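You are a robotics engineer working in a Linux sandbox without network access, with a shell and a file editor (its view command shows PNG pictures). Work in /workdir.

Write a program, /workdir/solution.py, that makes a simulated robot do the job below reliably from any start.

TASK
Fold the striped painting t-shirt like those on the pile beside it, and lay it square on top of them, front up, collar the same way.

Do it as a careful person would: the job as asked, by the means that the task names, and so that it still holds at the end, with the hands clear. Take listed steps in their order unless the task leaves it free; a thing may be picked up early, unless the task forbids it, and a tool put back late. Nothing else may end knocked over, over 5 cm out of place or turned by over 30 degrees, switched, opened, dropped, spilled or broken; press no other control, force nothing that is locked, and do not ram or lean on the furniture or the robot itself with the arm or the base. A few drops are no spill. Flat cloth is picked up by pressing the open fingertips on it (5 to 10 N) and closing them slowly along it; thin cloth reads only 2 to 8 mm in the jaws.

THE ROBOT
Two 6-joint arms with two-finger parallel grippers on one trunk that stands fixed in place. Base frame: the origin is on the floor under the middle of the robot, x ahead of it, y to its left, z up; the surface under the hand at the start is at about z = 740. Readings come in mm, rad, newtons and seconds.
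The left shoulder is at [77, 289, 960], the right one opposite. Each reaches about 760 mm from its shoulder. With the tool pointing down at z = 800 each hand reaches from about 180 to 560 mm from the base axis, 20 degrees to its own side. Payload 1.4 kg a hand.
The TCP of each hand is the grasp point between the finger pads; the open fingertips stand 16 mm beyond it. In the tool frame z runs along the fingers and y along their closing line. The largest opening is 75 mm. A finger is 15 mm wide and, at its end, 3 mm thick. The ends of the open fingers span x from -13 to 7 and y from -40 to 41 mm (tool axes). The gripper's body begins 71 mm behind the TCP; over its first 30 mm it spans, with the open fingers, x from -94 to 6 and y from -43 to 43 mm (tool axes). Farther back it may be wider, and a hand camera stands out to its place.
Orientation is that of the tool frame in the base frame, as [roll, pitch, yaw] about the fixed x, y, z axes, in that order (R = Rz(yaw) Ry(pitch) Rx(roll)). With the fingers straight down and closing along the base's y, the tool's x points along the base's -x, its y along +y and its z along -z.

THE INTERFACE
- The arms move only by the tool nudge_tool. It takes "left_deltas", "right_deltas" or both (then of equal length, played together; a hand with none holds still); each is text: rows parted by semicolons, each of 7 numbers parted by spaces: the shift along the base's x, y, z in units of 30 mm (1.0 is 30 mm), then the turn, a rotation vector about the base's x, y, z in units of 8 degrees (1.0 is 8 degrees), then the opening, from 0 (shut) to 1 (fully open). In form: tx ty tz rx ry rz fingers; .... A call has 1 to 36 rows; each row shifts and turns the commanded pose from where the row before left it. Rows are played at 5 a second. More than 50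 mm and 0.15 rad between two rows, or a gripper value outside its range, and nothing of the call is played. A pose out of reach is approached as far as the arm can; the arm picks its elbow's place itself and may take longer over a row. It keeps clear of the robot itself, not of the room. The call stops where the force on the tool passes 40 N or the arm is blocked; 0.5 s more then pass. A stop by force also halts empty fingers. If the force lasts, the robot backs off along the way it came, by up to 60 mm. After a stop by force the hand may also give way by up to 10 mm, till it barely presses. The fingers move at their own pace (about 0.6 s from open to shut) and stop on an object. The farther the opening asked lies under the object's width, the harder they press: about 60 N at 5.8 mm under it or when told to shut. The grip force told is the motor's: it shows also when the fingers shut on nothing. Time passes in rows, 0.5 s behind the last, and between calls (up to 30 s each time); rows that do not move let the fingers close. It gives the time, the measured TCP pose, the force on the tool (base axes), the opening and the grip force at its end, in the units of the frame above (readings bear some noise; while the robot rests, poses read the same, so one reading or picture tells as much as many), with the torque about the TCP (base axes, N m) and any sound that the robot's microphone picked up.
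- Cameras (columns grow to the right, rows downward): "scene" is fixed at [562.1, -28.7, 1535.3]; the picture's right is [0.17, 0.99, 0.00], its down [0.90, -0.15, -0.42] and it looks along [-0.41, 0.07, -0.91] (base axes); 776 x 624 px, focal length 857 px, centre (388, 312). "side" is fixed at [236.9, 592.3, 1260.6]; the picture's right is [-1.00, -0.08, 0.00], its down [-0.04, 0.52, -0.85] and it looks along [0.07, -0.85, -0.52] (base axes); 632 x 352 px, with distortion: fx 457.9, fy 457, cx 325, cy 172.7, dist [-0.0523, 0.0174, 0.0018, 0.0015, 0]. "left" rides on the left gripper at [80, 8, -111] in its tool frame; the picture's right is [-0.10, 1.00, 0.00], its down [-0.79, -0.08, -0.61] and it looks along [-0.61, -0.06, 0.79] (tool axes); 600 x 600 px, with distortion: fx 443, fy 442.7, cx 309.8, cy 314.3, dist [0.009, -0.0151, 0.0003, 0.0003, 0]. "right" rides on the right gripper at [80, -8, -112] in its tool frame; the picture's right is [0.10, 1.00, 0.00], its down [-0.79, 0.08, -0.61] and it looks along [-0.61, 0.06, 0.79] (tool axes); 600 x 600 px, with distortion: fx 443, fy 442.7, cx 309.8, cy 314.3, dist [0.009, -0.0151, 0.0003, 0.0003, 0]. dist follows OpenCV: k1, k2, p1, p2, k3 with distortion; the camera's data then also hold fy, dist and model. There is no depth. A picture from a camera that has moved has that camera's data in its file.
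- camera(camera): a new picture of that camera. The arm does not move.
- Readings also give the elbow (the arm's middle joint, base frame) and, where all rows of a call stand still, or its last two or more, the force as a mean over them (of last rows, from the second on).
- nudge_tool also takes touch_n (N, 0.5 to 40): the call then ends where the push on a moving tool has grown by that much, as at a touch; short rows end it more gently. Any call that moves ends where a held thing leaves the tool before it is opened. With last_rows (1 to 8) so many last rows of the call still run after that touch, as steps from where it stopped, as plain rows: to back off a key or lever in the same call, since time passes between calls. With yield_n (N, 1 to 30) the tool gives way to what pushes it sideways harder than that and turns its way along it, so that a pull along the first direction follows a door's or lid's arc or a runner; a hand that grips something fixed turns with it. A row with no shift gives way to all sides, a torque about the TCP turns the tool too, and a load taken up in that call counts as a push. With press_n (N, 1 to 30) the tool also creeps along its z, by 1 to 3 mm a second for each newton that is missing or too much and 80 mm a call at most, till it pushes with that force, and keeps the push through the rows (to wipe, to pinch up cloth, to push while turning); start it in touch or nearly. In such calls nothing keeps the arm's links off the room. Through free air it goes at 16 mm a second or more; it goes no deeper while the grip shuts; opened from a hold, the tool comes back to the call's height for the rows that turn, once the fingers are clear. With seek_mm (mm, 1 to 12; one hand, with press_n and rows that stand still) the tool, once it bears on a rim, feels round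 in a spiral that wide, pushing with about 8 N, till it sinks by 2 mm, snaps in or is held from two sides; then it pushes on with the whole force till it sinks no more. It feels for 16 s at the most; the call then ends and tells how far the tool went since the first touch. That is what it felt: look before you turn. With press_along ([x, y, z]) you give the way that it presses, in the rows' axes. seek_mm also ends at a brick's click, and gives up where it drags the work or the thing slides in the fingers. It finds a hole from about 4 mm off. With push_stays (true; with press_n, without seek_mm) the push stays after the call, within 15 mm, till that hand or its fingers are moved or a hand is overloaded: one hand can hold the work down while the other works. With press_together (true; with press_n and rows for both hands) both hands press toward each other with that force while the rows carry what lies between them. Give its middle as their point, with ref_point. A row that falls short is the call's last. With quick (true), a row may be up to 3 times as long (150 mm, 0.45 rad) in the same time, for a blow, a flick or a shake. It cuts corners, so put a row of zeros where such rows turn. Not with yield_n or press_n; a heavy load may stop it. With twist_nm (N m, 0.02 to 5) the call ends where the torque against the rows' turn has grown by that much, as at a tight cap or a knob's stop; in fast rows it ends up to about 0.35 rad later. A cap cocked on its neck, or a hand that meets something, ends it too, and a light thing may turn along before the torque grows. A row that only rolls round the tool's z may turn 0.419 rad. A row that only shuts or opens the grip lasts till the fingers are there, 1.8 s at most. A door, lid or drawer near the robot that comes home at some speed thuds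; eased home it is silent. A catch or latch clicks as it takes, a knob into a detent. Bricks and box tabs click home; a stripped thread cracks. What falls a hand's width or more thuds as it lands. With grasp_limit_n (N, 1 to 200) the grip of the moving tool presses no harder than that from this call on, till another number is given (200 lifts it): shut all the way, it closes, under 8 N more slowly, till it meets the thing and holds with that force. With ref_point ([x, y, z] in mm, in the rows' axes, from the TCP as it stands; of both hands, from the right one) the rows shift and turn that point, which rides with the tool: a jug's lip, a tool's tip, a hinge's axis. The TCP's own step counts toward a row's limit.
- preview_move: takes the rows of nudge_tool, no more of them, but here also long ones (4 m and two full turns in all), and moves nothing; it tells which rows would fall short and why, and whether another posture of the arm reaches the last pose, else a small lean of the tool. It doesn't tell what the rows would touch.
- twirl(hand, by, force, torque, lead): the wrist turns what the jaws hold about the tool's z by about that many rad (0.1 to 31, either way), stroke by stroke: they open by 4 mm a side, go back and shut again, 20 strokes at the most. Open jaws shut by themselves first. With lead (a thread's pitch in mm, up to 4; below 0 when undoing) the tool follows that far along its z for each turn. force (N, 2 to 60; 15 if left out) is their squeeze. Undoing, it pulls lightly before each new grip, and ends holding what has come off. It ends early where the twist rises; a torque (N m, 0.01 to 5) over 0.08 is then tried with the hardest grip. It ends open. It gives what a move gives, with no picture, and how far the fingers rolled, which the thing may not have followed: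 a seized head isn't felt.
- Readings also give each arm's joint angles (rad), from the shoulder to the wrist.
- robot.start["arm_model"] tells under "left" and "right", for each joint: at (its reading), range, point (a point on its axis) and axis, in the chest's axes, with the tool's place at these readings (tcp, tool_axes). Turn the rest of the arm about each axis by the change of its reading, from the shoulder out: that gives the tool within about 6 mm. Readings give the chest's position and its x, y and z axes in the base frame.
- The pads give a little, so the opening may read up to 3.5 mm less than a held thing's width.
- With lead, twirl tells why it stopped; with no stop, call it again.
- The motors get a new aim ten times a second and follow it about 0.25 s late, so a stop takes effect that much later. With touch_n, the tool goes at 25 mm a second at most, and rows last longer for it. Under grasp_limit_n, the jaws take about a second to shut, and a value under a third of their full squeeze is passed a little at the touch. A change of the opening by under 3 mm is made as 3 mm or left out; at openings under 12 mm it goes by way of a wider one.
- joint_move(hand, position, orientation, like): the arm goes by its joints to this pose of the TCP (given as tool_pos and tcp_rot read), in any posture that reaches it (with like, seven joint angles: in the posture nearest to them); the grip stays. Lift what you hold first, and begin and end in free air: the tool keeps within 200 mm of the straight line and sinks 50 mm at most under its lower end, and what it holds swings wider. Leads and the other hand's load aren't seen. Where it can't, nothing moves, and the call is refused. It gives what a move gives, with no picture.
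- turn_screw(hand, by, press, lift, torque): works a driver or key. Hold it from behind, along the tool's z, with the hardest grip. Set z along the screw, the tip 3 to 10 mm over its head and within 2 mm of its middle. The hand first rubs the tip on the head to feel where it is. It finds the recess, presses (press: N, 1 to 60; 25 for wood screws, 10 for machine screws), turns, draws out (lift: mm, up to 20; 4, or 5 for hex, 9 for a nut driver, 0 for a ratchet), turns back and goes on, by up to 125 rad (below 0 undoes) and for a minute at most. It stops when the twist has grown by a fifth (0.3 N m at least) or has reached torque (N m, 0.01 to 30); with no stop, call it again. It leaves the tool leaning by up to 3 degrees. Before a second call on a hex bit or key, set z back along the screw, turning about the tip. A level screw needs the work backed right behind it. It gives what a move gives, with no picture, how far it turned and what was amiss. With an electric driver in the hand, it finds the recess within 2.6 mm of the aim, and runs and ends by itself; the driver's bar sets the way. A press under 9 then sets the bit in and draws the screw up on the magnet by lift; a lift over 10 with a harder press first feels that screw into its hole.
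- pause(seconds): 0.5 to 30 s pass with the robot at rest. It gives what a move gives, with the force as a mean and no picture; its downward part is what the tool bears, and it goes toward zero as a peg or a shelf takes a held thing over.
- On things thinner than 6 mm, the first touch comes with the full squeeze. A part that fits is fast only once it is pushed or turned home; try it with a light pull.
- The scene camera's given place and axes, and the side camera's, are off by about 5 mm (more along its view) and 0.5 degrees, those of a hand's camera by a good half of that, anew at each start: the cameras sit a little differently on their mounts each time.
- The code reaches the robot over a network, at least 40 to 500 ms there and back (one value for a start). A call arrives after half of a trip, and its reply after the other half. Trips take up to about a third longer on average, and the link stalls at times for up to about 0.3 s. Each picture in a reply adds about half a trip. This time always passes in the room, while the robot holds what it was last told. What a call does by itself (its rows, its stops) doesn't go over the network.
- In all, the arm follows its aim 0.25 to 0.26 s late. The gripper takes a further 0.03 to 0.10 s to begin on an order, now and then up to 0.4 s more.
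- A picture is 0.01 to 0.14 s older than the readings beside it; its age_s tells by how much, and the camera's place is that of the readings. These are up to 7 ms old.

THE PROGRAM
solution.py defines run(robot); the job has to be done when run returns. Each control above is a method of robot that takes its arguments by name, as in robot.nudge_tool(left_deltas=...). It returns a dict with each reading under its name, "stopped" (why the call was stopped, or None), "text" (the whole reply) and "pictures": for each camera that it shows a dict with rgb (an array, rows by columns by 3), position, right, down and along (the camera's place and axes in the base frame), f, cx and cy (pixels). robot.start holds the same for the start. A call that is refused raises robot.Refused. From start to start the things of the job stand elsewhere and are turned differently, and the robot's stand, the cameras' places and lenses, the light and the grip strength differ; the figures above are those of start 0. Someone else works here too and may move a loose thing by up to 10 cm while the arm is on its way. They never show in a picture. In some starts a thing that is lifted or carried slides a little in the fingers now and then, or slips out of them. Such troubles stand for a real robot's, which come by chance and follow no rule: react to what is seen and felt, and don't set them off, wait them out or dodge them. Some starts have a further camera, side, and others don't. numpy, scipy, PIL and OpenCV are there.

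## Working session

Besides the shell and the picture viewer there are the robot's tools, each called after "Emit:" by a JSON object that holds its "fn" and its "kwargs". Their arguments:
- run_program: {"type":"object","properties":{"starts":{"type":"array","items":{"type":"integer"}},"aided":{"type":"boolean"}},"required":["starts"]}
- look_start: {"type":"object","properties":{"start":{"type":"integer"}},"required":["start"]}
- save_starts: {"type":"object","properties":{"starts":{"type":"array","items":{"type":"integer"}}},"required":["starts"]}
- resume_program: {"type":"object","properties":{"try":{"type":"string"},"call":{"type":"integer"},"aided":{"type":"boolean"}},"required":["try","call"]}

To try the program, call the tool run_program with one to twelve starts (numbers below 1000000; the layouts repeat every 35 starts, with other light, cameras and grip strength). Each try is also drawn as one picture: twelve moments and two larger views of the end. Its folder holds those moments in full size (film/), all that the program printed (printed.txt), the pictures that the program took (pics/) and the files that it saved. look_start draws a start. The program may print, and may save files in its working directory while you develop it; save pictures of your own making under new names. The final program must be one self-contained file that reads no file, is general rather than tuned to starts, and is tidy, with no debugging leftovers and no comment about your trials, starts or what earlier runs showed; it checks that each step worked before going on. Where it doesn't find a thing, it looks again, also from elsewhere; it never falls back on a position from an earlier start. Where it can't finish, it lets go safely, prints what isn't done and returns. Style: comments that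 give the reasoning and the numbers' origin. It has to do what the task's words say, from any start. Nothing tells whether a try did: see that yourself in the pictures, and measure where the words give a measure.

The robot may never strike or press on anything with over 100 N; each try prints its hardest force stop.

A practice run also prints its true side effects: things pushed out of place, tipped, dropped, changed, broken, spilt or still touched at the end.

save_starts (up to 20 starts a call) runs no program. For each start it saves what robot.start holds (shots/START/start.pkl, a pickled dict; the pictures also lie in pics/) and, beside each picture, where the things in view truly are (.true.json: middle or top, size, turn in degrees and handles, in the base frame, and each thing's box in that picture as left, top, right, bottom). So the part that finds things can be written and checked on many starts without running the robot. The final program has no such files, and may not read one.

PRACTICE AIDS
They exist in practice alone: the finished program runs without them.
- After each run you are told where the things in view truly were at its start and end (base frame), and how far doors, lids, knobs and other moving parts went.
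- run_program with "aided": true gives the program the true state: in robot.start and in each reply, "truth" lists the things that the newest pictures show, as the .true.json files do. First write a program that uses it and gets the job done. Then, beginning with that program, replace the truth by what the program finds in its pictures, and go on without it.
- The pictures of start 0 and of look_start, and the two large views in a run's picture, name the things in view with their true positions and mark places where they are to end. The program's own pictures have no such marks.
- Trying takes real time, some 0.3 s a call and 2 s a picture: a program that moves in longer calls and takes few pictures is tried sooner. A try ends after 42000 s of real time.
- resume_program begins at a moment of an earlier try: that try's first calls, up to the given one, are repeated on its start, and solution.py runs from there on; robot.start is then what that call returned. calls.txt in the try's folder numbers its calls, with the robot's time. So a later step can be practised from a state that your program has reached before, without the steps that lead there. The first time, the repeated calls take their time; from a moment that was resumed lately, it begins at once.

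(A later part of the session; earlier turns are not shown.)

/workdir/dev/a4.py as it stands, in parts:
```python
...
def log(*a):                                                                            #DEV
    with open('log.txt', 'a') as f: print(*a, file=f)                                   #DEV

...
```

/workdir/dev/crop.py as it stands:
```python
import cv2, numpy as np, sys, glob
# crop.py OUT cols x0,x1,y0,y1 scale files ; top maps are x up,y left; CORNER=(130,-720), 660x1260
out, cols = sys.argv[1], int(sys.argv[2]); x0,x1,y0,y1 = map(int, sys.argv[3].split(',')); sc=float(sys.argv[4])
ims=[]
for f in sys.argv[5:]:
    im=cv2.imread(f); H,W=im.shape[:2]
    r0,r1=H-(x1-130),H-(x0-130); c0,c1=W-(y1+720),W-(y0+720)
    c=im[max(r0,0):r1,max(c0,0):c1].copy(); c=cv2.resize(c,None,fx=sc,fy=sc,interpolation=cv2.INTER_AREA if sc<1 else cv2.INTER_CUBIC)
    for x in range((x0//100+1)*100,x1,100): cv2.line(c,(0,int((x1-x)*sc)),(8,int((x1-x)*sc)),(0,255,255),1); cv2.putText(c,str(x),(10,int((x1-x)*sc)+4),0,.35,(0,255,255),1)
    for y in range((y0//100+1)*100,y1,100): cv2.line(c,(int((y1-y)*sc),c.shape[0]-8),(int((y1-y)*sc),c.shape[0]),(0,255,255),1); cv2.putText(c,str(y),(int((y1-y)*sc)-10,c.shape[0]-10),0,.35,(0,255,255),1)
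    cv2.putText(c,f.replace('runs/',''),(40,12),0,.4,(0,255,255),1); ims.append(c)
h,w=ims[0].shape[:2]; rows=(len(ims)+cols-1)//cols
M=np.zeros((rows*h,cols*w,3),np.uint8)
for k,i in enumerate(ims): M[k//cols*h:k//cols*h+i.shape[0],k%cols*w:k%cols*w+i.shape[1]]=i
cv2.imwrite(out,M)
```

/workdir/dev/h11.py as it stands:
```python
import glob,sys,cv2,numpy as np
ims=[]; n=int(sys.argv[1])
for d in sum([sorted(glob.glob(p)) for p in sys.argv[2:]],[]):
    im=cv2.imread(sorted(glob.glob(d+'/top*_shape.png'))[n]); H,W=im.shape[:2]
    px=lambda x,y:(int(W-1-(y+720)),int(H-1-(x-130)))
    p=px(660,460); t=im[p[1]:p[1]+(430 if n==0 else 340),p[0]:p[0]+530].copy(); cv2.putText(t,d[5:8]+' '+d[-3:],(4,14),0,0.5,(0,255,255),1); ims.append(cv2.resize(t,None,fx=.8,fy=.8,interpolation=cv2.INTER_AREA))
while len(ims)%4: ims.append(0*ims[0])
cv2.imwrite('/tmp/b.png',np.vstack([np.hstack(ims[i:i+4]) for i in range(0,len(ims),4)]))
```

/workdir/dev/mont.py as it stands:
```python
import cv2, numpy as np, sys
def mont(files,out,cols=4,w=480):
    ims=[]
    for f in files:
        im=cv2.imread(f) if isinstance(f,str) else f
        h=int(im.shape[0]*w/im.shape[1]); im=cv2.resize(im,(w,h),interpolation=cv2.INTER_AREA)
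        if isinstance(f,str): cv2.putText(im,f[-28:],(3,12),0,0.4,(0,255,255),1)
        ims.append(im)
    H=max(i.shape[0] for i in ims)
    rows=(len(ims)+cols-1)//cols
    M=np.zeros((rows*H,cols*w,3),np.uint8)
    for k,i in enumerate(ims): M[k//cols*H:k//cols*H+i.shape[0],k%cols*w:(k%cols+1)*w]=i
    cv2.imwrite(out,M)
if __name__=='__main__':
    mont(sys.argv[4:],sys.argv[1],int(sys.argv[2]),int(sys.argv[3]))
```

```bash
cd /workdir; n=$(grep -n "S4 length" runs/028_start184/log.txt | cut -d: -f1); sed -n "$((n-8)),$((n+26))p" runs/028_start184/log.txt | cut -c1-200; ls runs/028_start184/top*.png; python3 dev/crop.py /tmp/b.png 4 280,640,-380,60 1 runs/028_start184/top*_pile.png runs/028_start184/top*_hem.png runs/028_start184/top*_done.png
```

```text
.. hover slack/stand/table/gap [  5. 146.  86.  18.] spare 0 of 13 end [415.   3. 779. -56.  20.   7. 569. -25. 780.  29.  31.   6.]
[hover] rows 17 t=171.5 real 10  
     off [-0.3 -2.   2.7  1.  -1.8 -1.2] F [-1.3, 2.2, 0.9] [11.8, 5.2, -0.1] w [44.4 44. ]
    HOVER agree 0.51 0.92
.. pinch slack/stand/table/gap [ 10. 138.  67.  16.] spare 0 of 16 end [430.  13. 743. -56.  20.   7. 556.  -5. 744.  30.  24.   7.]
[pinch] rows 16 t=175.7 real 103  
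     off [-5.9 -6.3  0.4  6.2 -9.2 -0.9] F [-4.2, 0.1, 10.5] [-4.2, -4.3, 9.7] w [2.6 2.2]
    GRIP [2.6 2.2] lag [ 5.8  6.5 -5.6  9.5]
    S4 length 397 span 142 aside -0 skew -6.8
.. pull slack/stand/table/gap [  7. 146.  88.  15.] spare 0 of 13 end [ 387. -154.  933.  -58.   55.   -5.  526. -183.  927.   29.   19.   -5.]
[pull] rows 13 t=179.1 real 187  
     off [-0.8  2.  -2.3 -1.5  4.6 -1.8] F [-1.2, 1.7, 1.8] [-3.4, -1.1, -0.7] w [2.4 2.2]
    TRUTH hem  low [ 466. -171.  750.] [-15.] [0]
    TRUTH hem t up [ 446. -172.  771.] [-10.] [0]
    TRUTH hem hirt [470. -46. 806.] [ 479.  155.  751.  513.  143.  750.  388. -114.  865.  496. -128.  872.] [ 451. -184.  932.] [951.]
    HEM end 343 expected 331 swing 19 beside -1.00
.. drag slack/stand/table/gap [  8. 152. 192.  70.] spare 0 of 10 end [ 348. -325. 1036.  -65.   65.   -0.  486. -357. 1038.   29.   33.    0.]
[drag] rows 10 t=181.8 real 154  
     off [ 4.3  5.1 -1.9 -0.1  0.1 -5.1] F [-6.3, 13.3, -5.3] [-7.0, 3.4, -5.5] w [2.4 2.2]
.. S4 slack/stand/table/gap [  8. 113. 126.  15.] spare 0 of 17 end [ 398. -108.  820.  -20.   24.  -33.  537. -139.  820.   25.    7.  -26.]
[S4] rows 17 t=186.0 real 230  
     off [ 2.4 -4.6  6.7 -0.2  0.5  3. ] F [1.5, -2.0, 1.2] [-11.3, -7.3, -0.2] w [2.4 2.2]
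.. release slack/stand/table/gap [  6. 112. 122.  15.] spare 0 of 6 end [ 406.  -74.  890.  -18.   26.  -36.  544. -105.  890.   30.   15.  -25.]
[release] rows 6 t=189.0 real 115  
     off [-0.7  0.3 -5.5 -1.6 -0.1 -1.8] F [-0.8, -0.4, -1.1] [12.4, 8.9, 1.0] w [28.6 28.2]
.. aside slack/stand/table/gap [  8. 166. 207.  17.] spare 0 of 8 end [ 360.  240. 1000.  -45.    0.    0.  544. -105.  890.   30.   15.  -26.]
[aside] rows 8 t=191.3 real 7  
     off [-0.2 -2.4  1.  -2.1 -0.6 -3.2] F [6.6, -2.7, 3.3] [0.2, 0.1, 0.1] w [28.6 28.2]
.. see pile slack/stand/table/gap [  7. 237. 227. 155.] spare 0 of 10 end [ 360.  240. 1000.  -45.    0.    0.  400. -126. 1045.   96.   -9.  -17.]
[see pile] rows 10 t=193.9 real 7  
     off [-0.4 -2.3  0.8  0.1  2.4 -0.3] F [2.6, -0.4, 1.5] [5.8, 5.4, 4.4] w [28.6 74.8]
.. see pile slack/stand/table/gap [  8. 237. 337. 180.] spare 0 of 3 end [ 360.  240. 1000.  -45.    0.    0.  400. -201. 1045.   95.  -15.  -15.]
[see pile] rows 3 t=195.2 real 3  
     off [-0.4 -2.3  0.8 -0.2  3.7 -1. ] F [2.3, -1.1, 0.2] [-4.5, -3.9, -4.7] w [28.6 74.8]
.. see pile slack/stand/table/gap [  8. 237. 337. 242.] spare 0 of 3 end [ 360.  240. 1000.  -45.    0.    0.  400. -276. 1045.   93.  -18.  -11.]
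runs/028_start184/top01_cal.png
runs/028_start184/top02_pile.png
runs/028_start184/top03_cal.png
runs/028_start184/top04_pile.png
runs/028_start184/top05_cal.png
runs/028_start184/top06_pile.png
runs/028_start184/top07_shape.png
runs/028_start184/top08_shape.png
runs/028_start184/top09_pile.png
runs/028_start184/top10_pile.png
runs/028_start184/top11_pile.png
runs/028_start184/top12_hem.png
runs/028_start184/top13_done.png
runs/028_start184/top14_pile.png
runs/028_start184/top15_pile.png
runs/028_start184/top16_pile.png
```

View /tmp/b.png

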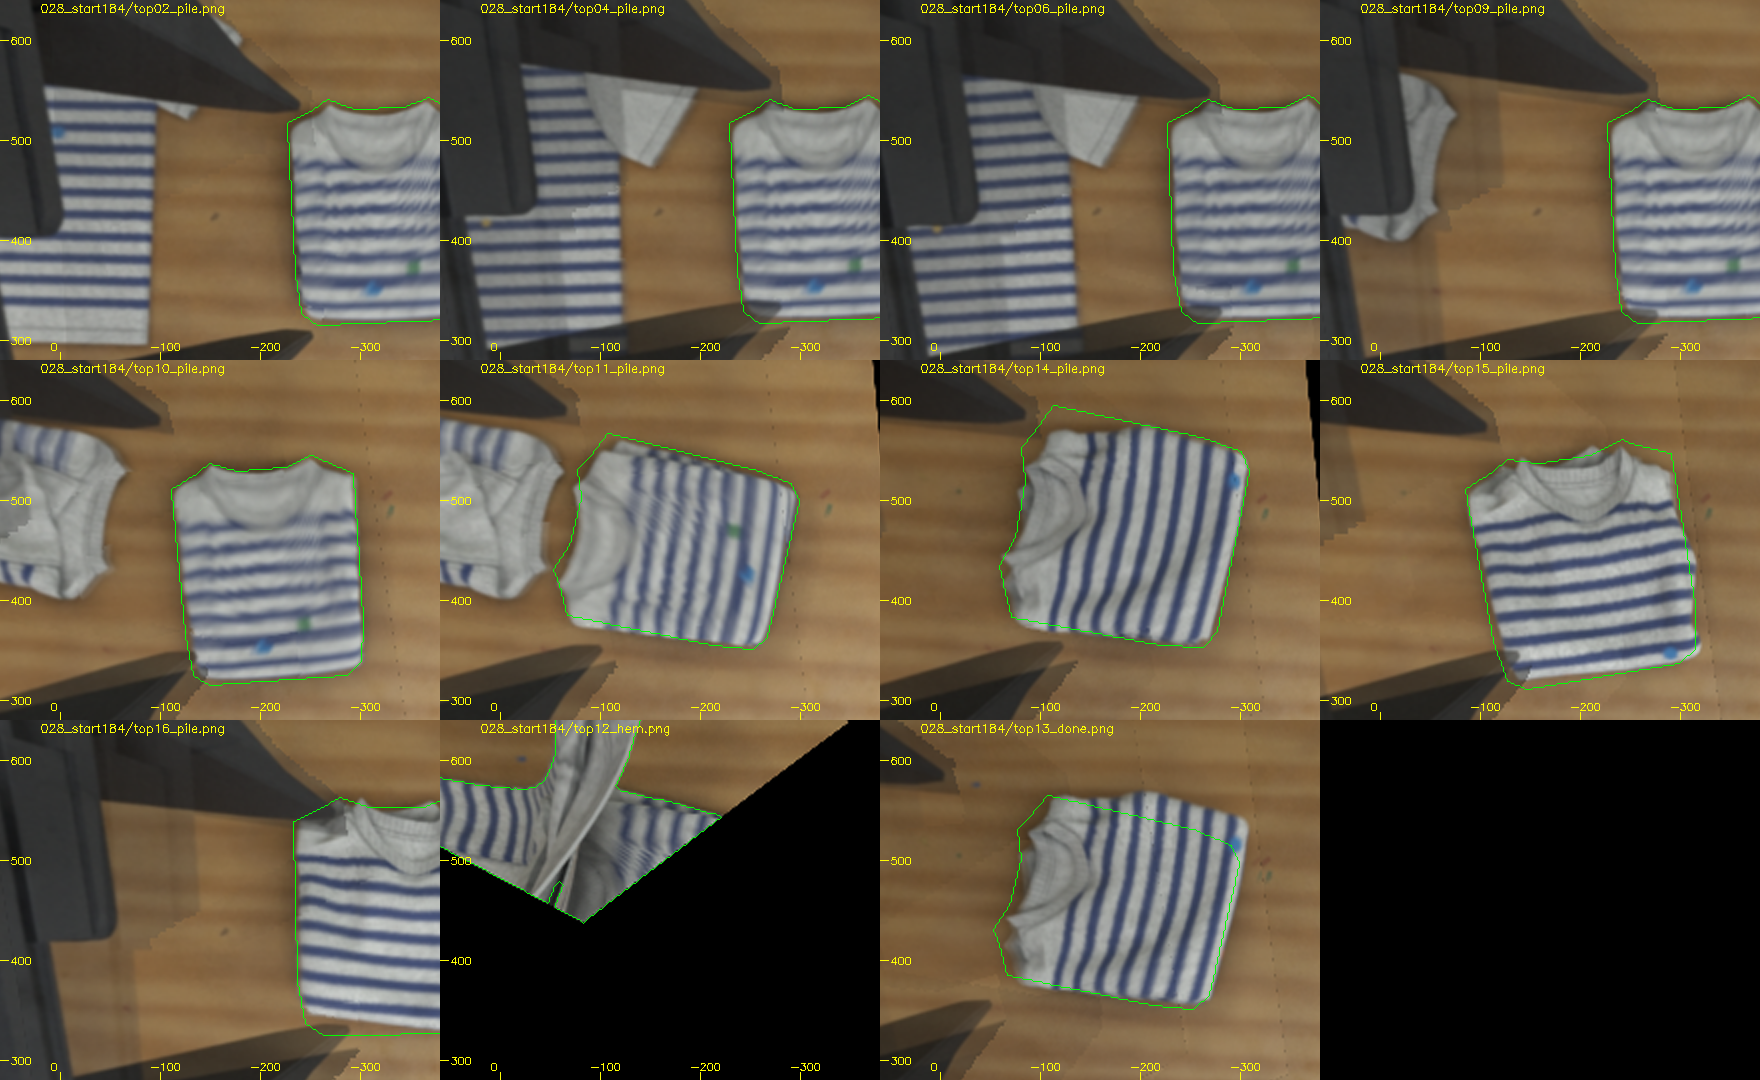

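```bash
cd /workdir; cat > dev/h14.py <<'E'
import glob,re,numpy as np,sys
num=lambda s:[float(x) for x in re.findall(r'-?\d+\.?\d*',s)]
np.set_printoptions(suppress=True,precision=0,linewidth=220)
for pat in sys.argv[1:]:
  R=[]
  for d in sorted(glob.glob(pat)):
    L=open(d+'/log.txt').read().split('\n')
    ks=[k for k,l in enumerate(L) if 'SHAPE' in l]
    if len(ks)<2: continue
    k=ks[1]; s=num(L[k]); t=[l for l in L[k-6:k] if 'TRUTH shape hirt' in l]
    if not t: continue
    t=num(t[-1]); neck=np.array(t[15:17]); a=np.radians(s[0]); ac=np.array([np.cos(a),np.sin(a)])
    near,far=s[3],s[5]; hn,hf=s[7],s[9]
    T={n:[num(l.split(n)[1]) for l in L if 'TRUTH pile' in l and n in l] for n in ('hirt','t up',' low')}
    fin=[np.nan]*4
    if T['hirt'] and len(T['hirt'][-1])>=18:
        up=T['t up'][-1]; b=np.radians(up[3]+89); M=np.array([[np.cos(b),np.sin(b)],[-np.sin(b),np.cos(b)]])
        h=T['hirt'][-1]; fin=np.r_[M@(np.array(h[:2])-up[:2]),M@(np.array(h[15:17])-up[:2])]
    r=[neck@ac-(near+far)/2,far-neck@ac,far-near,hf-hn,*fin]; R.append(r)
    print(d[5:8],d[-3:],'neck off strip middle (+far) %.0f, to far edge %.0f, widths %.0f %.0f; end: middle %.0f %.0f neck %.0f %.0f'%tuple(r))
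  print('median',np.nanmedian(R,0),'sd',np.nanstd(R,0))
E
python3 dev/h14.py 'runs/028_*' 'runs/023_*' ; python3 dev/h14.py 'runs/022_*' 'runs/024_*' | grep median; python3 dev/h11.py 1 'runs/028_*'
```

```text
028 184 neck off strip middle (+far) -1, to far edge 91, widths 181 175; end: middle -23 -24 neck 79 -25
028 209 neck off strip middle (+far) 2, to far edge 88, widths 181 186; end: middle -5 -11 neck 102 -4
028 233 neck off strip middle (+far) 1, to far edge 87, widths 175 184; end: middle -2 -10 neck 104 2
028 238 neck off strip middle (+far) 0, to far edge 90, widths 181 185; end: middle 4 -6 neck 112 -9
028 241 neck off strip middle (+far) -1, to far edge 89, widths 175 180; end: middle -4 -2 neck 106 2
028 281 neck off strip middle (+far) -5, to far edge 96, widths 184 173; end: middle 3 1 neck 111 8
028 284 neck off strip middle (+far) 0, to far edge 91, widths 183 177; end: middle -2 6 neck 105 4
028 287 neck off strip middle (+far) 2, to far edge 88, widths 180 183; end: middle 7 -6 neck 115 -8
028 302 neck off strip middle (+far) -1, to far edge 94, widths 186 182; end: middle -0 1 neck 109 -1
028 305 neck off strip middle (+far) 5, to far edge 88, widths 187 178; end: middle -5 -0 neck 102 -13
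028 316 neck off strip middle (+far) -8, to far edge 96, widths 177 171; end: middle 34 52 neck 124 88
028 320 neck off strip middle (+far) 8, to far edge 84, widths 185 182; end: middle 3 -7 neck 119 -24
median [  0.  89. 181. 181.  -1.  -4. 108.  -3.] sd [ 4.  4.  4.  5. 12. 18. 11. 28.]
023 229 neck off strip middle (+far) 2, to far edge 88, widths 179 178; end: middle 1 -12 neck 114 -16
023 233 neck off strip middle (+far) -8, to far edge 97, widths 179 176; end: middle 4 6 neck 114 21
023 237 neck off strip middle (+far) -7, to far edge 98, widths 181 178; end: middle -6 -5 neck 105 7
023 238 neck off strip middle (+far) -5, to far edge 99, widths 189 177; end: middle 3 -3 neck 119 -9
023 241 neck off strip middle (+far) -2, to far edge 89, widths 174 175; end: middle -1 5 neck 105 -6
023 280 neck off strip middle (+far) 7, to far edge 84, widths 182 184; end: middle -6 -4 neck 86 -15
023 284 neck off strip middle (+far) -8, to far edge 101, widths 187 184; end: middle 0 3 neck 90 7
023 287 neck off strip middle (+far) -6, to far edge 97, widths 182 179; end: middle 6 8 neck 113 13
023 302 neck off strip middle (+far) -1, to far edge 95, widths 189 175; end: middle 8 14 neck 107 4
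023 316 neck off strip middle (+far) -6, to far edge 95, widths 177 173; end: middle -4 -2 neck 110 3
023 319 neck off strip middle (+far) -10, to far edge 100, widths 179 173; end: middle -8 2 neck 100 4
023 323 neck off strip middle (+far) 1, to far edge 90, widths 181 182; end: middle 1 -11 neck 116 0
median [ -5.  96. 181. 177.   1.  -0. 108.   3.] sd [ 5.  5.  5.  4.  5.  7. 10. 11.]
median [ -4.  93. 180. 180.  -5.  -1. 101. -10.] sd [ 6.  5.  3.  4.  5.  5. 20.  7.]
median [-11.  96. 172. 172.  -1.  -5. 109.  10.] sd [ 8.  6.  7.  8. 10.  7. 10. 11.]
```

View /tmp/b.png

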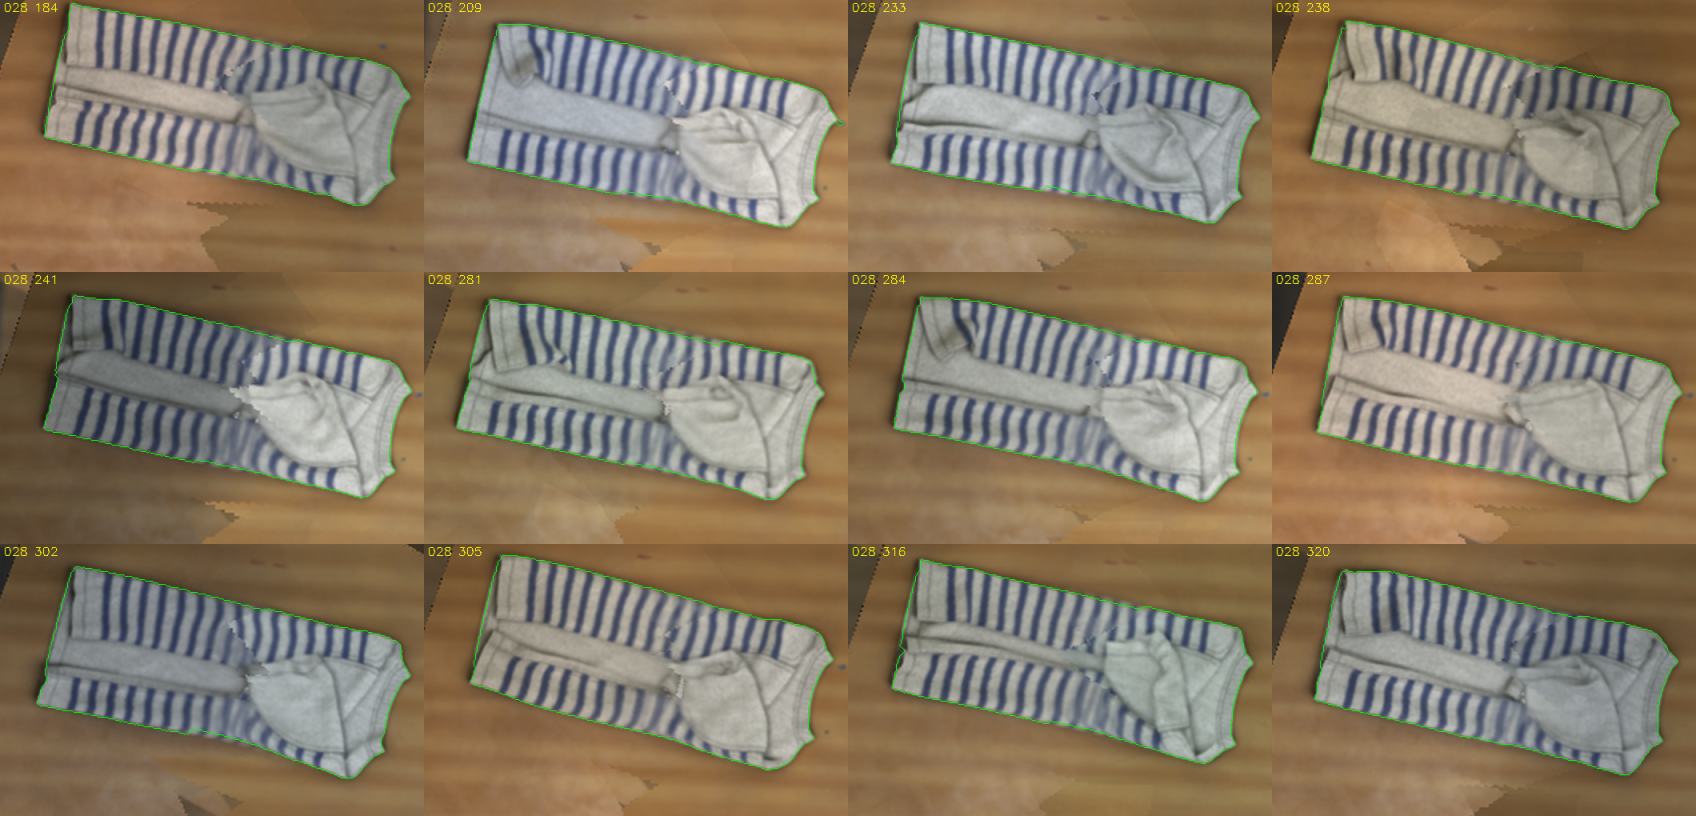

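```bash
cd /workdir; cat > dev/h15.py <<'E'
import glob,re,numpy as np,sys
num=lambda s:[float(x) for x in re.findall(r'-?\d+\.?\d*|nan',s)]
np.set_printoptions(suppress=True,precision=1,linewidth=220)
seqs={'push':[], 'bring':[], 'back':[], 'short':[]}
for d in sorted(sum([glob.glob(p) for p in sys.argv[1:]],[])):
    L=open(d+'/log.txt').read().split('\n'); cur=None; after=False; groups=[]
    for l in L:
        if 'S4 length' in l: after=True
        m=re.match(r'(\.\.|!!) to (push|clamp)',l)
        if m: cur=[]; groups.append((m[2],after,cur))
        if 'SKIM' in l:
            s=num(l); cur.append([s[6]-s[0]-s[2],s[9]-s[1]-s[3],s[6]-s[0],s[9]-s[1]])
    for kind,after,c in groups:
        c=np.array(c)
        if not len(c): continue
        if kind=='push': seqs['push'].append(c)
        elif c[3:,2].max(initial=0)<7: seqs['short' if len(c)<6 else 'back' if after else 'bring'].append(c)
for n in ('bring','back'):
    A=np.array([c[:6] for c in seqs[n]]); print(n,len(A)); 
    for h in (0,1): print(' hand',h,'sag mean',A[:,:,h].mean(0),'sd',A[:,:,h].std(0),'| err mean',A[:,:,2+h].mean(0),'sd',A[:,:,2+h].std(0),'min',A[:,:,2+h].min(0),'max',A[:,:,2+h].max(0))
for n,S in seqs.items():
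  for h in ((1,) if n=='push' else (0,1)):
    out=[]
    for g in (1,.7,.5,.3):
        E=[]
        for c in S:
            lift=0
            for k,dk in enumerate(c[:,h]):
                e=dk+lift
                if k>=(1 if n=='push' else 2): E.append(e)
                lift-=e*(1 if k==0 else g)
        E=np.array(E); out.append('g%.1f rms %.1f [%.0f %.0f]'%(g,np.sqrt((E**2).mean()),*np.percentile(E,[1,99])))
    print(n,h,*out,sep='  ')
E
python3 dev/h15.py 'runs/028_*' 'runs/023_*'
```

```text
bring 21
 hand 0 sag mean [2.3 1.3 1.  0.5 0.9 0.2] sd [1.  1.  1.9 3.  2.3 2. ] | err mean [ 2.3 -1.  -0.3 -0.6  0.5 -0.7] sd [1.  1.1 1.5 2.2 1.8 1.6] min [ 0.7 -3.1 -2.9 -2.9 -3.9 -2.8] max [4.4 0.5 3.6 6.7 3.1 3.3]
 hand 1 sag mean [-2.2 -1.8 -0.9  0.3  1.5 -2.4] sd [0.9 0.9 1.3 1.6 3.2 4.9] | err mean [-2.2  0.4  0.8  1.3  1.2 -3.7] sd [0.9 0.8 0.7 2.2 2.3 4.4] min [-3.8 -0.9 -0.9 -4.2 -4.2 -8.4] max [0.  1.9 2.3 7.9 9.2 8. ]
back 23
 hand 0 sag mean [ 1.6  1.9  2.3  0.2 -2.6 -4.3] sd [1.3 1.3 1.5 1.7 2.5 3.2] | err mean [ 1.6  0.4  0.4 -2.1 -2.8 -1.6] sd [1.3 1.  1.  1.3 1.8 2.7] min [-0.8 -2.7 -2.2 -4.7 -6.2 -4.5] max [4.3 2.3 2.3 0.2 2.  5.1]
 hand 1 sag mean [ 1.   2.9  1.3 -6.  -6.1 -3.8] sd [2.  3.5 4.1 3.1 2.  2. ] | err mean [ 1.   1.9 -1.5 -7.3 -0.1  2.2] sd [2.  2.6 2.5 3.1 2.8 1.8] min [ -2.7  -4.8  -7.5 -10.9  -4.8  -2. ] max [5.3 7.6 1.9 2.1 6.1 7.2]
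push  1  g1.0 rms 1.1 [-2 4]  g0.7 rms 1.2 [-2 5]  g0.5 rms 1.3 [-2 5]  g0.3 rms 1.4 [-2 5]
bring  0  g1.0 rms 1.9 [-3 4]  g0.7 rms 1.9 [-3 4]  g0.5 rms 2.0 [-4 4]  g0.3 rms 2.1 [-5 5]
bring  1  g1.0 rms 3.3 [-8 8]  g0.7 rms 3.3 [-8 8]  g0.5 rms 3.4 [-7 10]  g0.3 rms 3.5 [-7 13]
back  0  g1.0 rms 2.7 [-5 4]  g0.7 rms 3.0 [-6 3]  g0.5 rms 3.3 [-7 3]  g0.3 rms 3.7 [-8 3]
back  1  g1.0 rms 4.7 [-10 6]  g0.7 rms 4.8 [-11 5]  g0.5 rms 5.0 [-11 4]  g0.3 rms 5.4 [-11 5]
short  0  g1.0 rms 2.6 [-3 9]  g0.7 rms 2.8 [-3 10]  g0.5 rms 3.0 [-4 10]  g0.3 rms 3.3 [-5 10]
short  1  g1.0 rms 4.9 [-9 6]  g0.7 rms 5.2 [-11 5]  g0.5 rms 5.3 [-12 4]  g0.3 rms 5.4 [-13 4]
```

```bash
cd /workdir; python3 dev/crop.py /tmp/b.png 4 260,620,-380,20 1 $(ls runs/028_start316/top*_pile.png | sed -n 3,6p); grep -n -E "to clamp|unclamp" runs/028_start316/log.txt | head -8 | cut -c1-60; n=$(grep -n "to clamp slack" runs/028_start316/log.txt | head -1 | cut -d: -f1); sed -n "$n,$((n+36))p" runs/028_start316/log.txt | grep -v "^\[" | cut -c1-170; ls runs/028_start316/film
```

```text
146:.. to clamp slack/stand/table/gap [  8.  45.  55. 174.] 
147:[to clamp] rows 32 t=104.7 real 17  
176:.. unclamp slack/stand/table/gap [ 7. 12. 37. 15.] spare
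177:[unclamp] rows 10 t=121.0 real 6  
196:.. to clamp slack/stand/table/gap [ 7. 28. 66. 23.] spar
197:[to clamp] rows 32 t=136.2 real 9  ['left hand out of re
199:.. to clamp slack/stand/table/gap [65. 44. 69. 47.] spar
200:[to clamp] rows 10 t=138.9 real 5  
.. to clamp slack/stand/table/gap [  8.  45.  55. 174.] spare 0 of 29 end [ 321.  -87.  756. -168.    0.   40.  338. -335.  756.  -86.  -12.    0.]
     off [ 0.1  0.6 -0.1 -0.5 -2.6 -0.2] F [-1.5, 1.4, 3.4] [-5.0, -0.7, 2.5] w [ 0. 75.]
.. skim slack/stand/table/gap [ 24.  46.  55. 138.] spare 0 of 2 end [ 323. -106.  756. -168.    0.   40.  336. -316.  756.  -86.  -12.    0.]
     off [ 0.3  0.3  0.9 -2.5 -1.1 -3.7] F [-1.8, 2.8, 1.5] [1.0, -0.9, -1.2] w [ 0. 75.]
    SKIM want [756. 756.] lift [0. 0.] tips [ 322.9 -105.5  756.9  333.9 -317.2  752.3]
.. skim slack/stand/table/gap [ 26.  47.  47. 107.] spare 0 of 3 end [ 324. -125.  748. -168.    0.   40.  335. -297.  756.  -86.  -12.    0.]
     off [ 2.5  5.8 -0.7  2.7 -4.3 -2.4] F [-2.3, 5.5, 2.3] [0.9, -2.1, 0.2] w [ 0. 75.]
    SKIM want [749. 752.] lift [-0.9  3.7] tips [ 326.4 -118.9  747.4  337.9 -301.5  753.3]
.. skim slack/stand/table/gap [26. 48. 48. 81.] spare 0 of 3 end [ 324. -125.  750. -168.    0.   40.  335. -297.  754.  -86.  -12.    0.]
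     off [ 2.1  4.3 -2.1  3.  -2.8 -0.3] F [-1.7, 7.1, 3.2] [-1.9, -5.1, 2.7] w [ 0. 75.]
    SKIM want [749. 752.] lift [0.7 2.4] tips [ 326.  -120.4  747.6  338.2 -300.   754. ]
.. skim slack/stand/table/gap [31. 31. 49. 79.] spare 0 of 10 end [ 324. -137.  751. -140.    0.   41.  416. -283.  752.  -58.  -12.    0.]
     off [-3.8  5.2 -5.   3.  -1.9 -0.6] F [-3.2, 6.4, 1.2] [-1.9, -2.1, 1.3] w [ 0. 75.]
    SKIM want [749. 752.] lift [2.1 0.3] tips [ 320.1 -131.6  746.1  419.1 -285.   751.8]
.. skim slack/stand/table/gap [15. 31. 50. 23.] spare 0 of 10 end [ 335. -166.  754. -111.    0.   42.  486. -251.  753.  -29.  -12.    0.]
     off [ 10.7  -6.6   8.8 -13.8   5.3  -3. ] F [0.4, 0.7, -0.5] [-13.7, -0.6, 2.5] w [ 0. 75.]
    SKIM want [749. 752.] lift [5.  0.6] tips [ 345.6 -172.7  762.8  471.8 -245.6  749.5]
.. skim slack/stand/table/gap [ 8. 28. 36. 16.] spare 0 of 7 end [ 357. -154.  741.  -95.    0.   43.  526. -191.  755.  -13.    1.    0.]
     off [ 10.2  -7.6   6.4 -18.4  -0.1  -6.9] F [1.7, -13.3, -3.4] [-9.1, -1.6, 1.5] w [ 0. 75.]
    SKIM want [749. 752.] lift [-8.  3.] tips [ 367.5 -161.6  747.4  507.9 -190.8  748.1]
.. lag slack/stand/table/gap [ 8. 37. 36. 27.] spare 0 of 3 end [ 347. -146.  741.  -95.    0.   43.  545. -191.  755.  -13.    5.    0.]
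     off [ 15.2  -4.3   5.7 -21.3   2.7 -11. ] F [0.5, -4.6, -0.1] [3.3, 0.6, -0.6] w [ 0. 75.]
.. unclamp slack/stand/table/gap [ 7. 12. 37. 15.] spare 0 of 10 end [ 307. -143.  890. -100.    6.   45.  577. -202.  890.  -20.   11.   18.]
     off [ 4.2  3.  -6.2 -0.7  1.2 -5.5] F [0.4, 0.0, -1.3] [14.8, 1.1, 1.5] w [ 0. 75.]
.. aside slack/stand/table/gap [  8. 100. 202.  33.] spare 0 of 9 end [ 360.  240. 1000.  -45.    0.    0.  577. -202.  890.  -21.   11.   18.]
     off [ 0.8  0.6  1.  -1.3  0.9 -4.6] F [-8.5, 0.7, -4.9] [-1.9, 0.5, -0.7] w [ 0. 75.]
.. see pile slack/stand/table/gap [  7. 236. 227. 191.] spare 0 of 15 end [ 360.  240. 1000.  -45.    0.    0.  400. -172. 1045.   95.  -11.  -16.]
00_0s.png
01_22s.png
02_46s.png
03_64s.png
04_83s.png
05_105s.png
06_118s.png
07_144s.png
08_176s.png
09_206s.png
10_244s.png
11_280s.png
```

View /tmp/b.png

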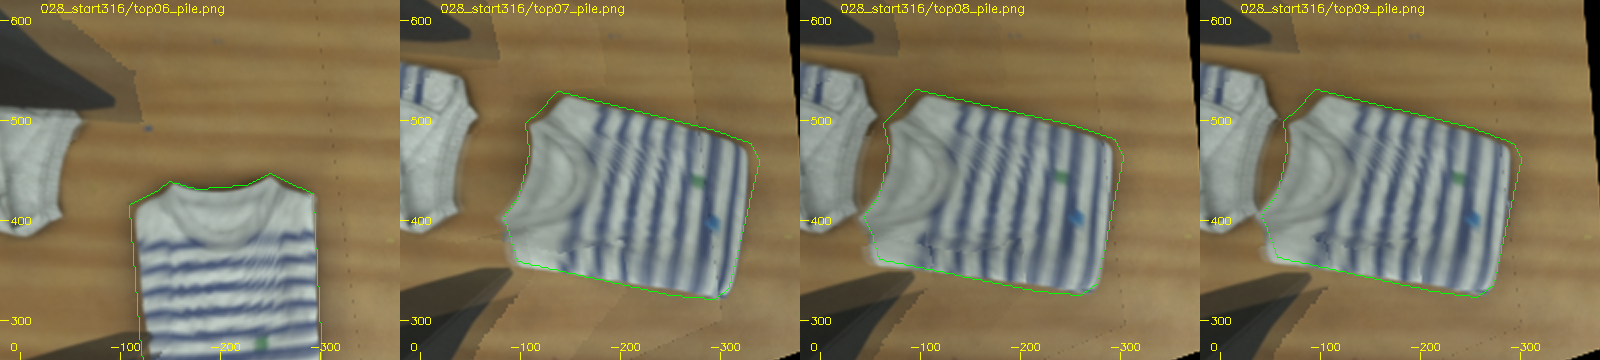

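```bash
cd /workdir; python3 -c "
import cv2,glob
for f in sorted(glob.glob('runs/028_start316/film/*'))[5:8]: print(f,cv2.imread(f).shape)
"; python3 dev/mont.py /tmp/b.png 2 900 runs/028_start316/film/06_118s.png runs/028_start316/film/07_144s.png; ls runs/028_start316/pics | sed -n 1,200p | tr '\n' ' '
```

```text
runs/028_start316/film/05_105s.png (400, 640, 3)
runs/028_start316/film/06_118s.png (400, 640, 3)
runs/028_start316/film/07_144s.png (400, 640, 3)
000_left.json 000_left.png 000_right.json 000_right.png 000_scene.json 000_scene.png 000_side.json 000_side.png 002_left.json 002_left.png 003_right.json 003_right.png 006_left.json 006_left.png 007_right.json 007_right.png 009_left.json 009_left.png 010_right.json 010_right.png 014_right.json 014_right.png 016_right.json 016_right.png 020_left.json 020_left.png 021_right.json 021_right.png 032_left.json 032_left.png 033_right.json 033_right.png 035_left.json 035_left.png 036_right.json 036_right.png 038_left.json 038_left.png 039_right.json 039_right.png 046_left.json 046_left.png 047_right.json 047_right.png 050_left.json 050_left.png 051_right.json 051_right.png 055_right.json 055_right.png 057_right.json 057_right.png 073_right.json 073_right.png 075_right.json 075_right.png 097_right.json 097_right.png 099_right.json 099_right.png 122_right.json 122_right.png 124_right.json 124_right.png 144_right.json 144_right.png 146_right.json 146_right.png 150_left.json 150_left.png 151_right.json 151_right.png 157_right.json 157_right.png 167_right.json 167_right.png 169_right.json 169_right.png 171_right.json 171_right.png 178_right.json 178_right.png 180_right.json 180_right.png 207_right.json 207_right.png 209_right.json 209_right.png 222_right.json 222_right.png 224_right.json 224_right.png 
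```

View /tmp/b.png

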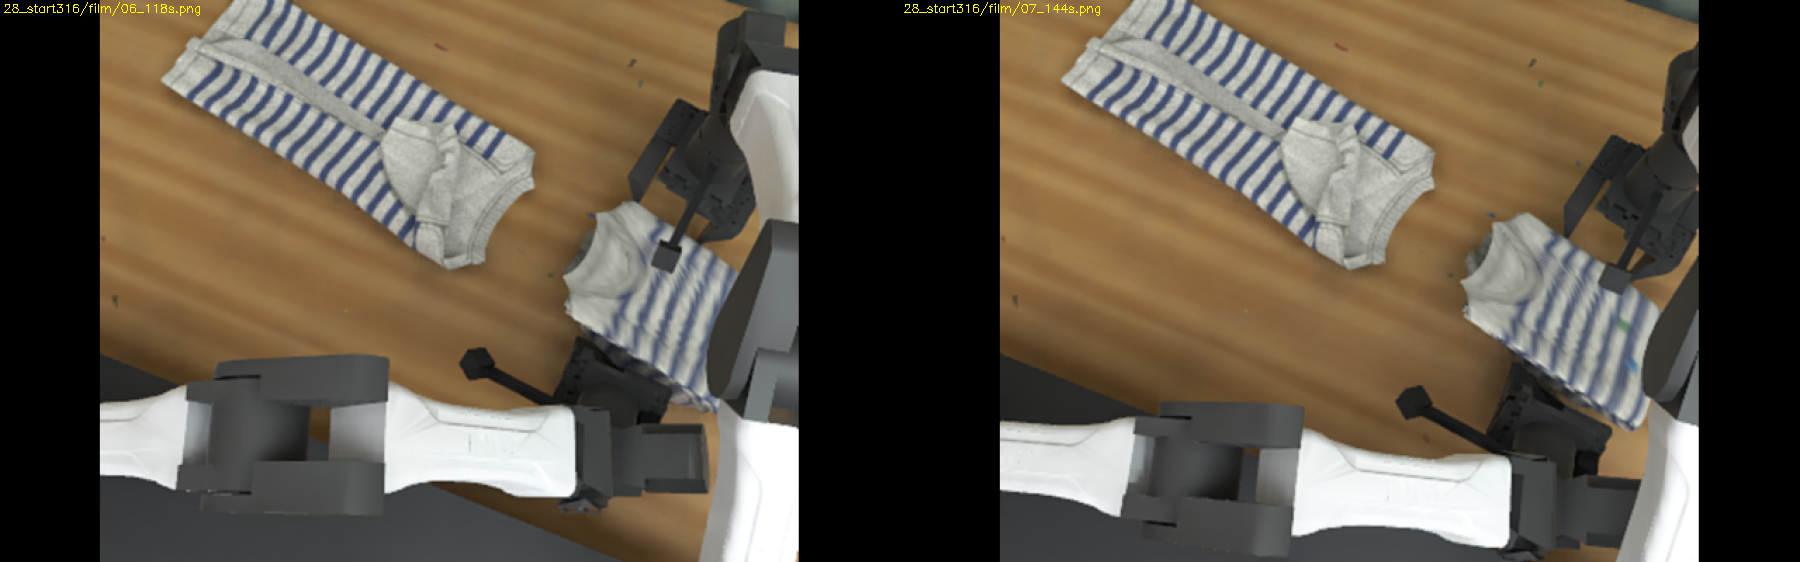

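```bash
cd /workdir; d=runs/028_start316/pics; python3 dev/mont.py /tmp/b.png 3 600 $d/097_right.png $d/099_right.png $d/150_left.png; grep -h "TRUTH" runs/028_start316/log.txt | sed -n 14,24p | cut -c1-120; cat shots/1/pics/000_scene.true.json | python3 -c "
import json,sys
for t in json.load(sys.stdin):
    if 'fold' in str(t.get('name')): print(t)" 2>/dev/null | cut -c1-500
```

```text
    TRUTH pile t up [ 330. -425.  771.] [-89.] [0]
    TRUTH pile hirt [510. 174. 747.] [523. 396. 769. 564. 382. 753. 418.  82. 746. 517.  77. 765.] [461. -17. 742.] [774
    TRUTH pile  low [ 341. -205.  750.] [-88.] [0]
    TRUTH pile t up [ 329. -208.  771.] [-86.] [0]
    TRUTH pile hirt [510. 174. 747.] [523. 396. 769. 564. 382. 753. 418.  82. 746. 517.  77. 765.] [461. -17. 742.] [774
    TRUTH pile t up [ 413. -211.  776.] [-26.] [37]
    TRUTH pile hirt [510. 174. 747.] [523. 396. 769. 564. 382. 753. 418.  82. 746. 517.  77. 765.] [461. -17. 742.] [774
    TRUTH pile t up [ 425. -178.  776.] [-25.] [47]
    TRUTH pile hirt [510. 174. 747.] [523. 396. 769. 564. 382. 753. 418.  82. 746. 517.  77. 765.] [461. -17. 742.] [774
    TRUTH pile t up [ 421. -172.  777.] [-25.] [49]
    TRUTH pile hirt [510. 174. 747.] [523. 396. 769. 564. 382. 753. 418.  82. 746. 517.  77. 765.] [461. -17. 742.] [774
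```

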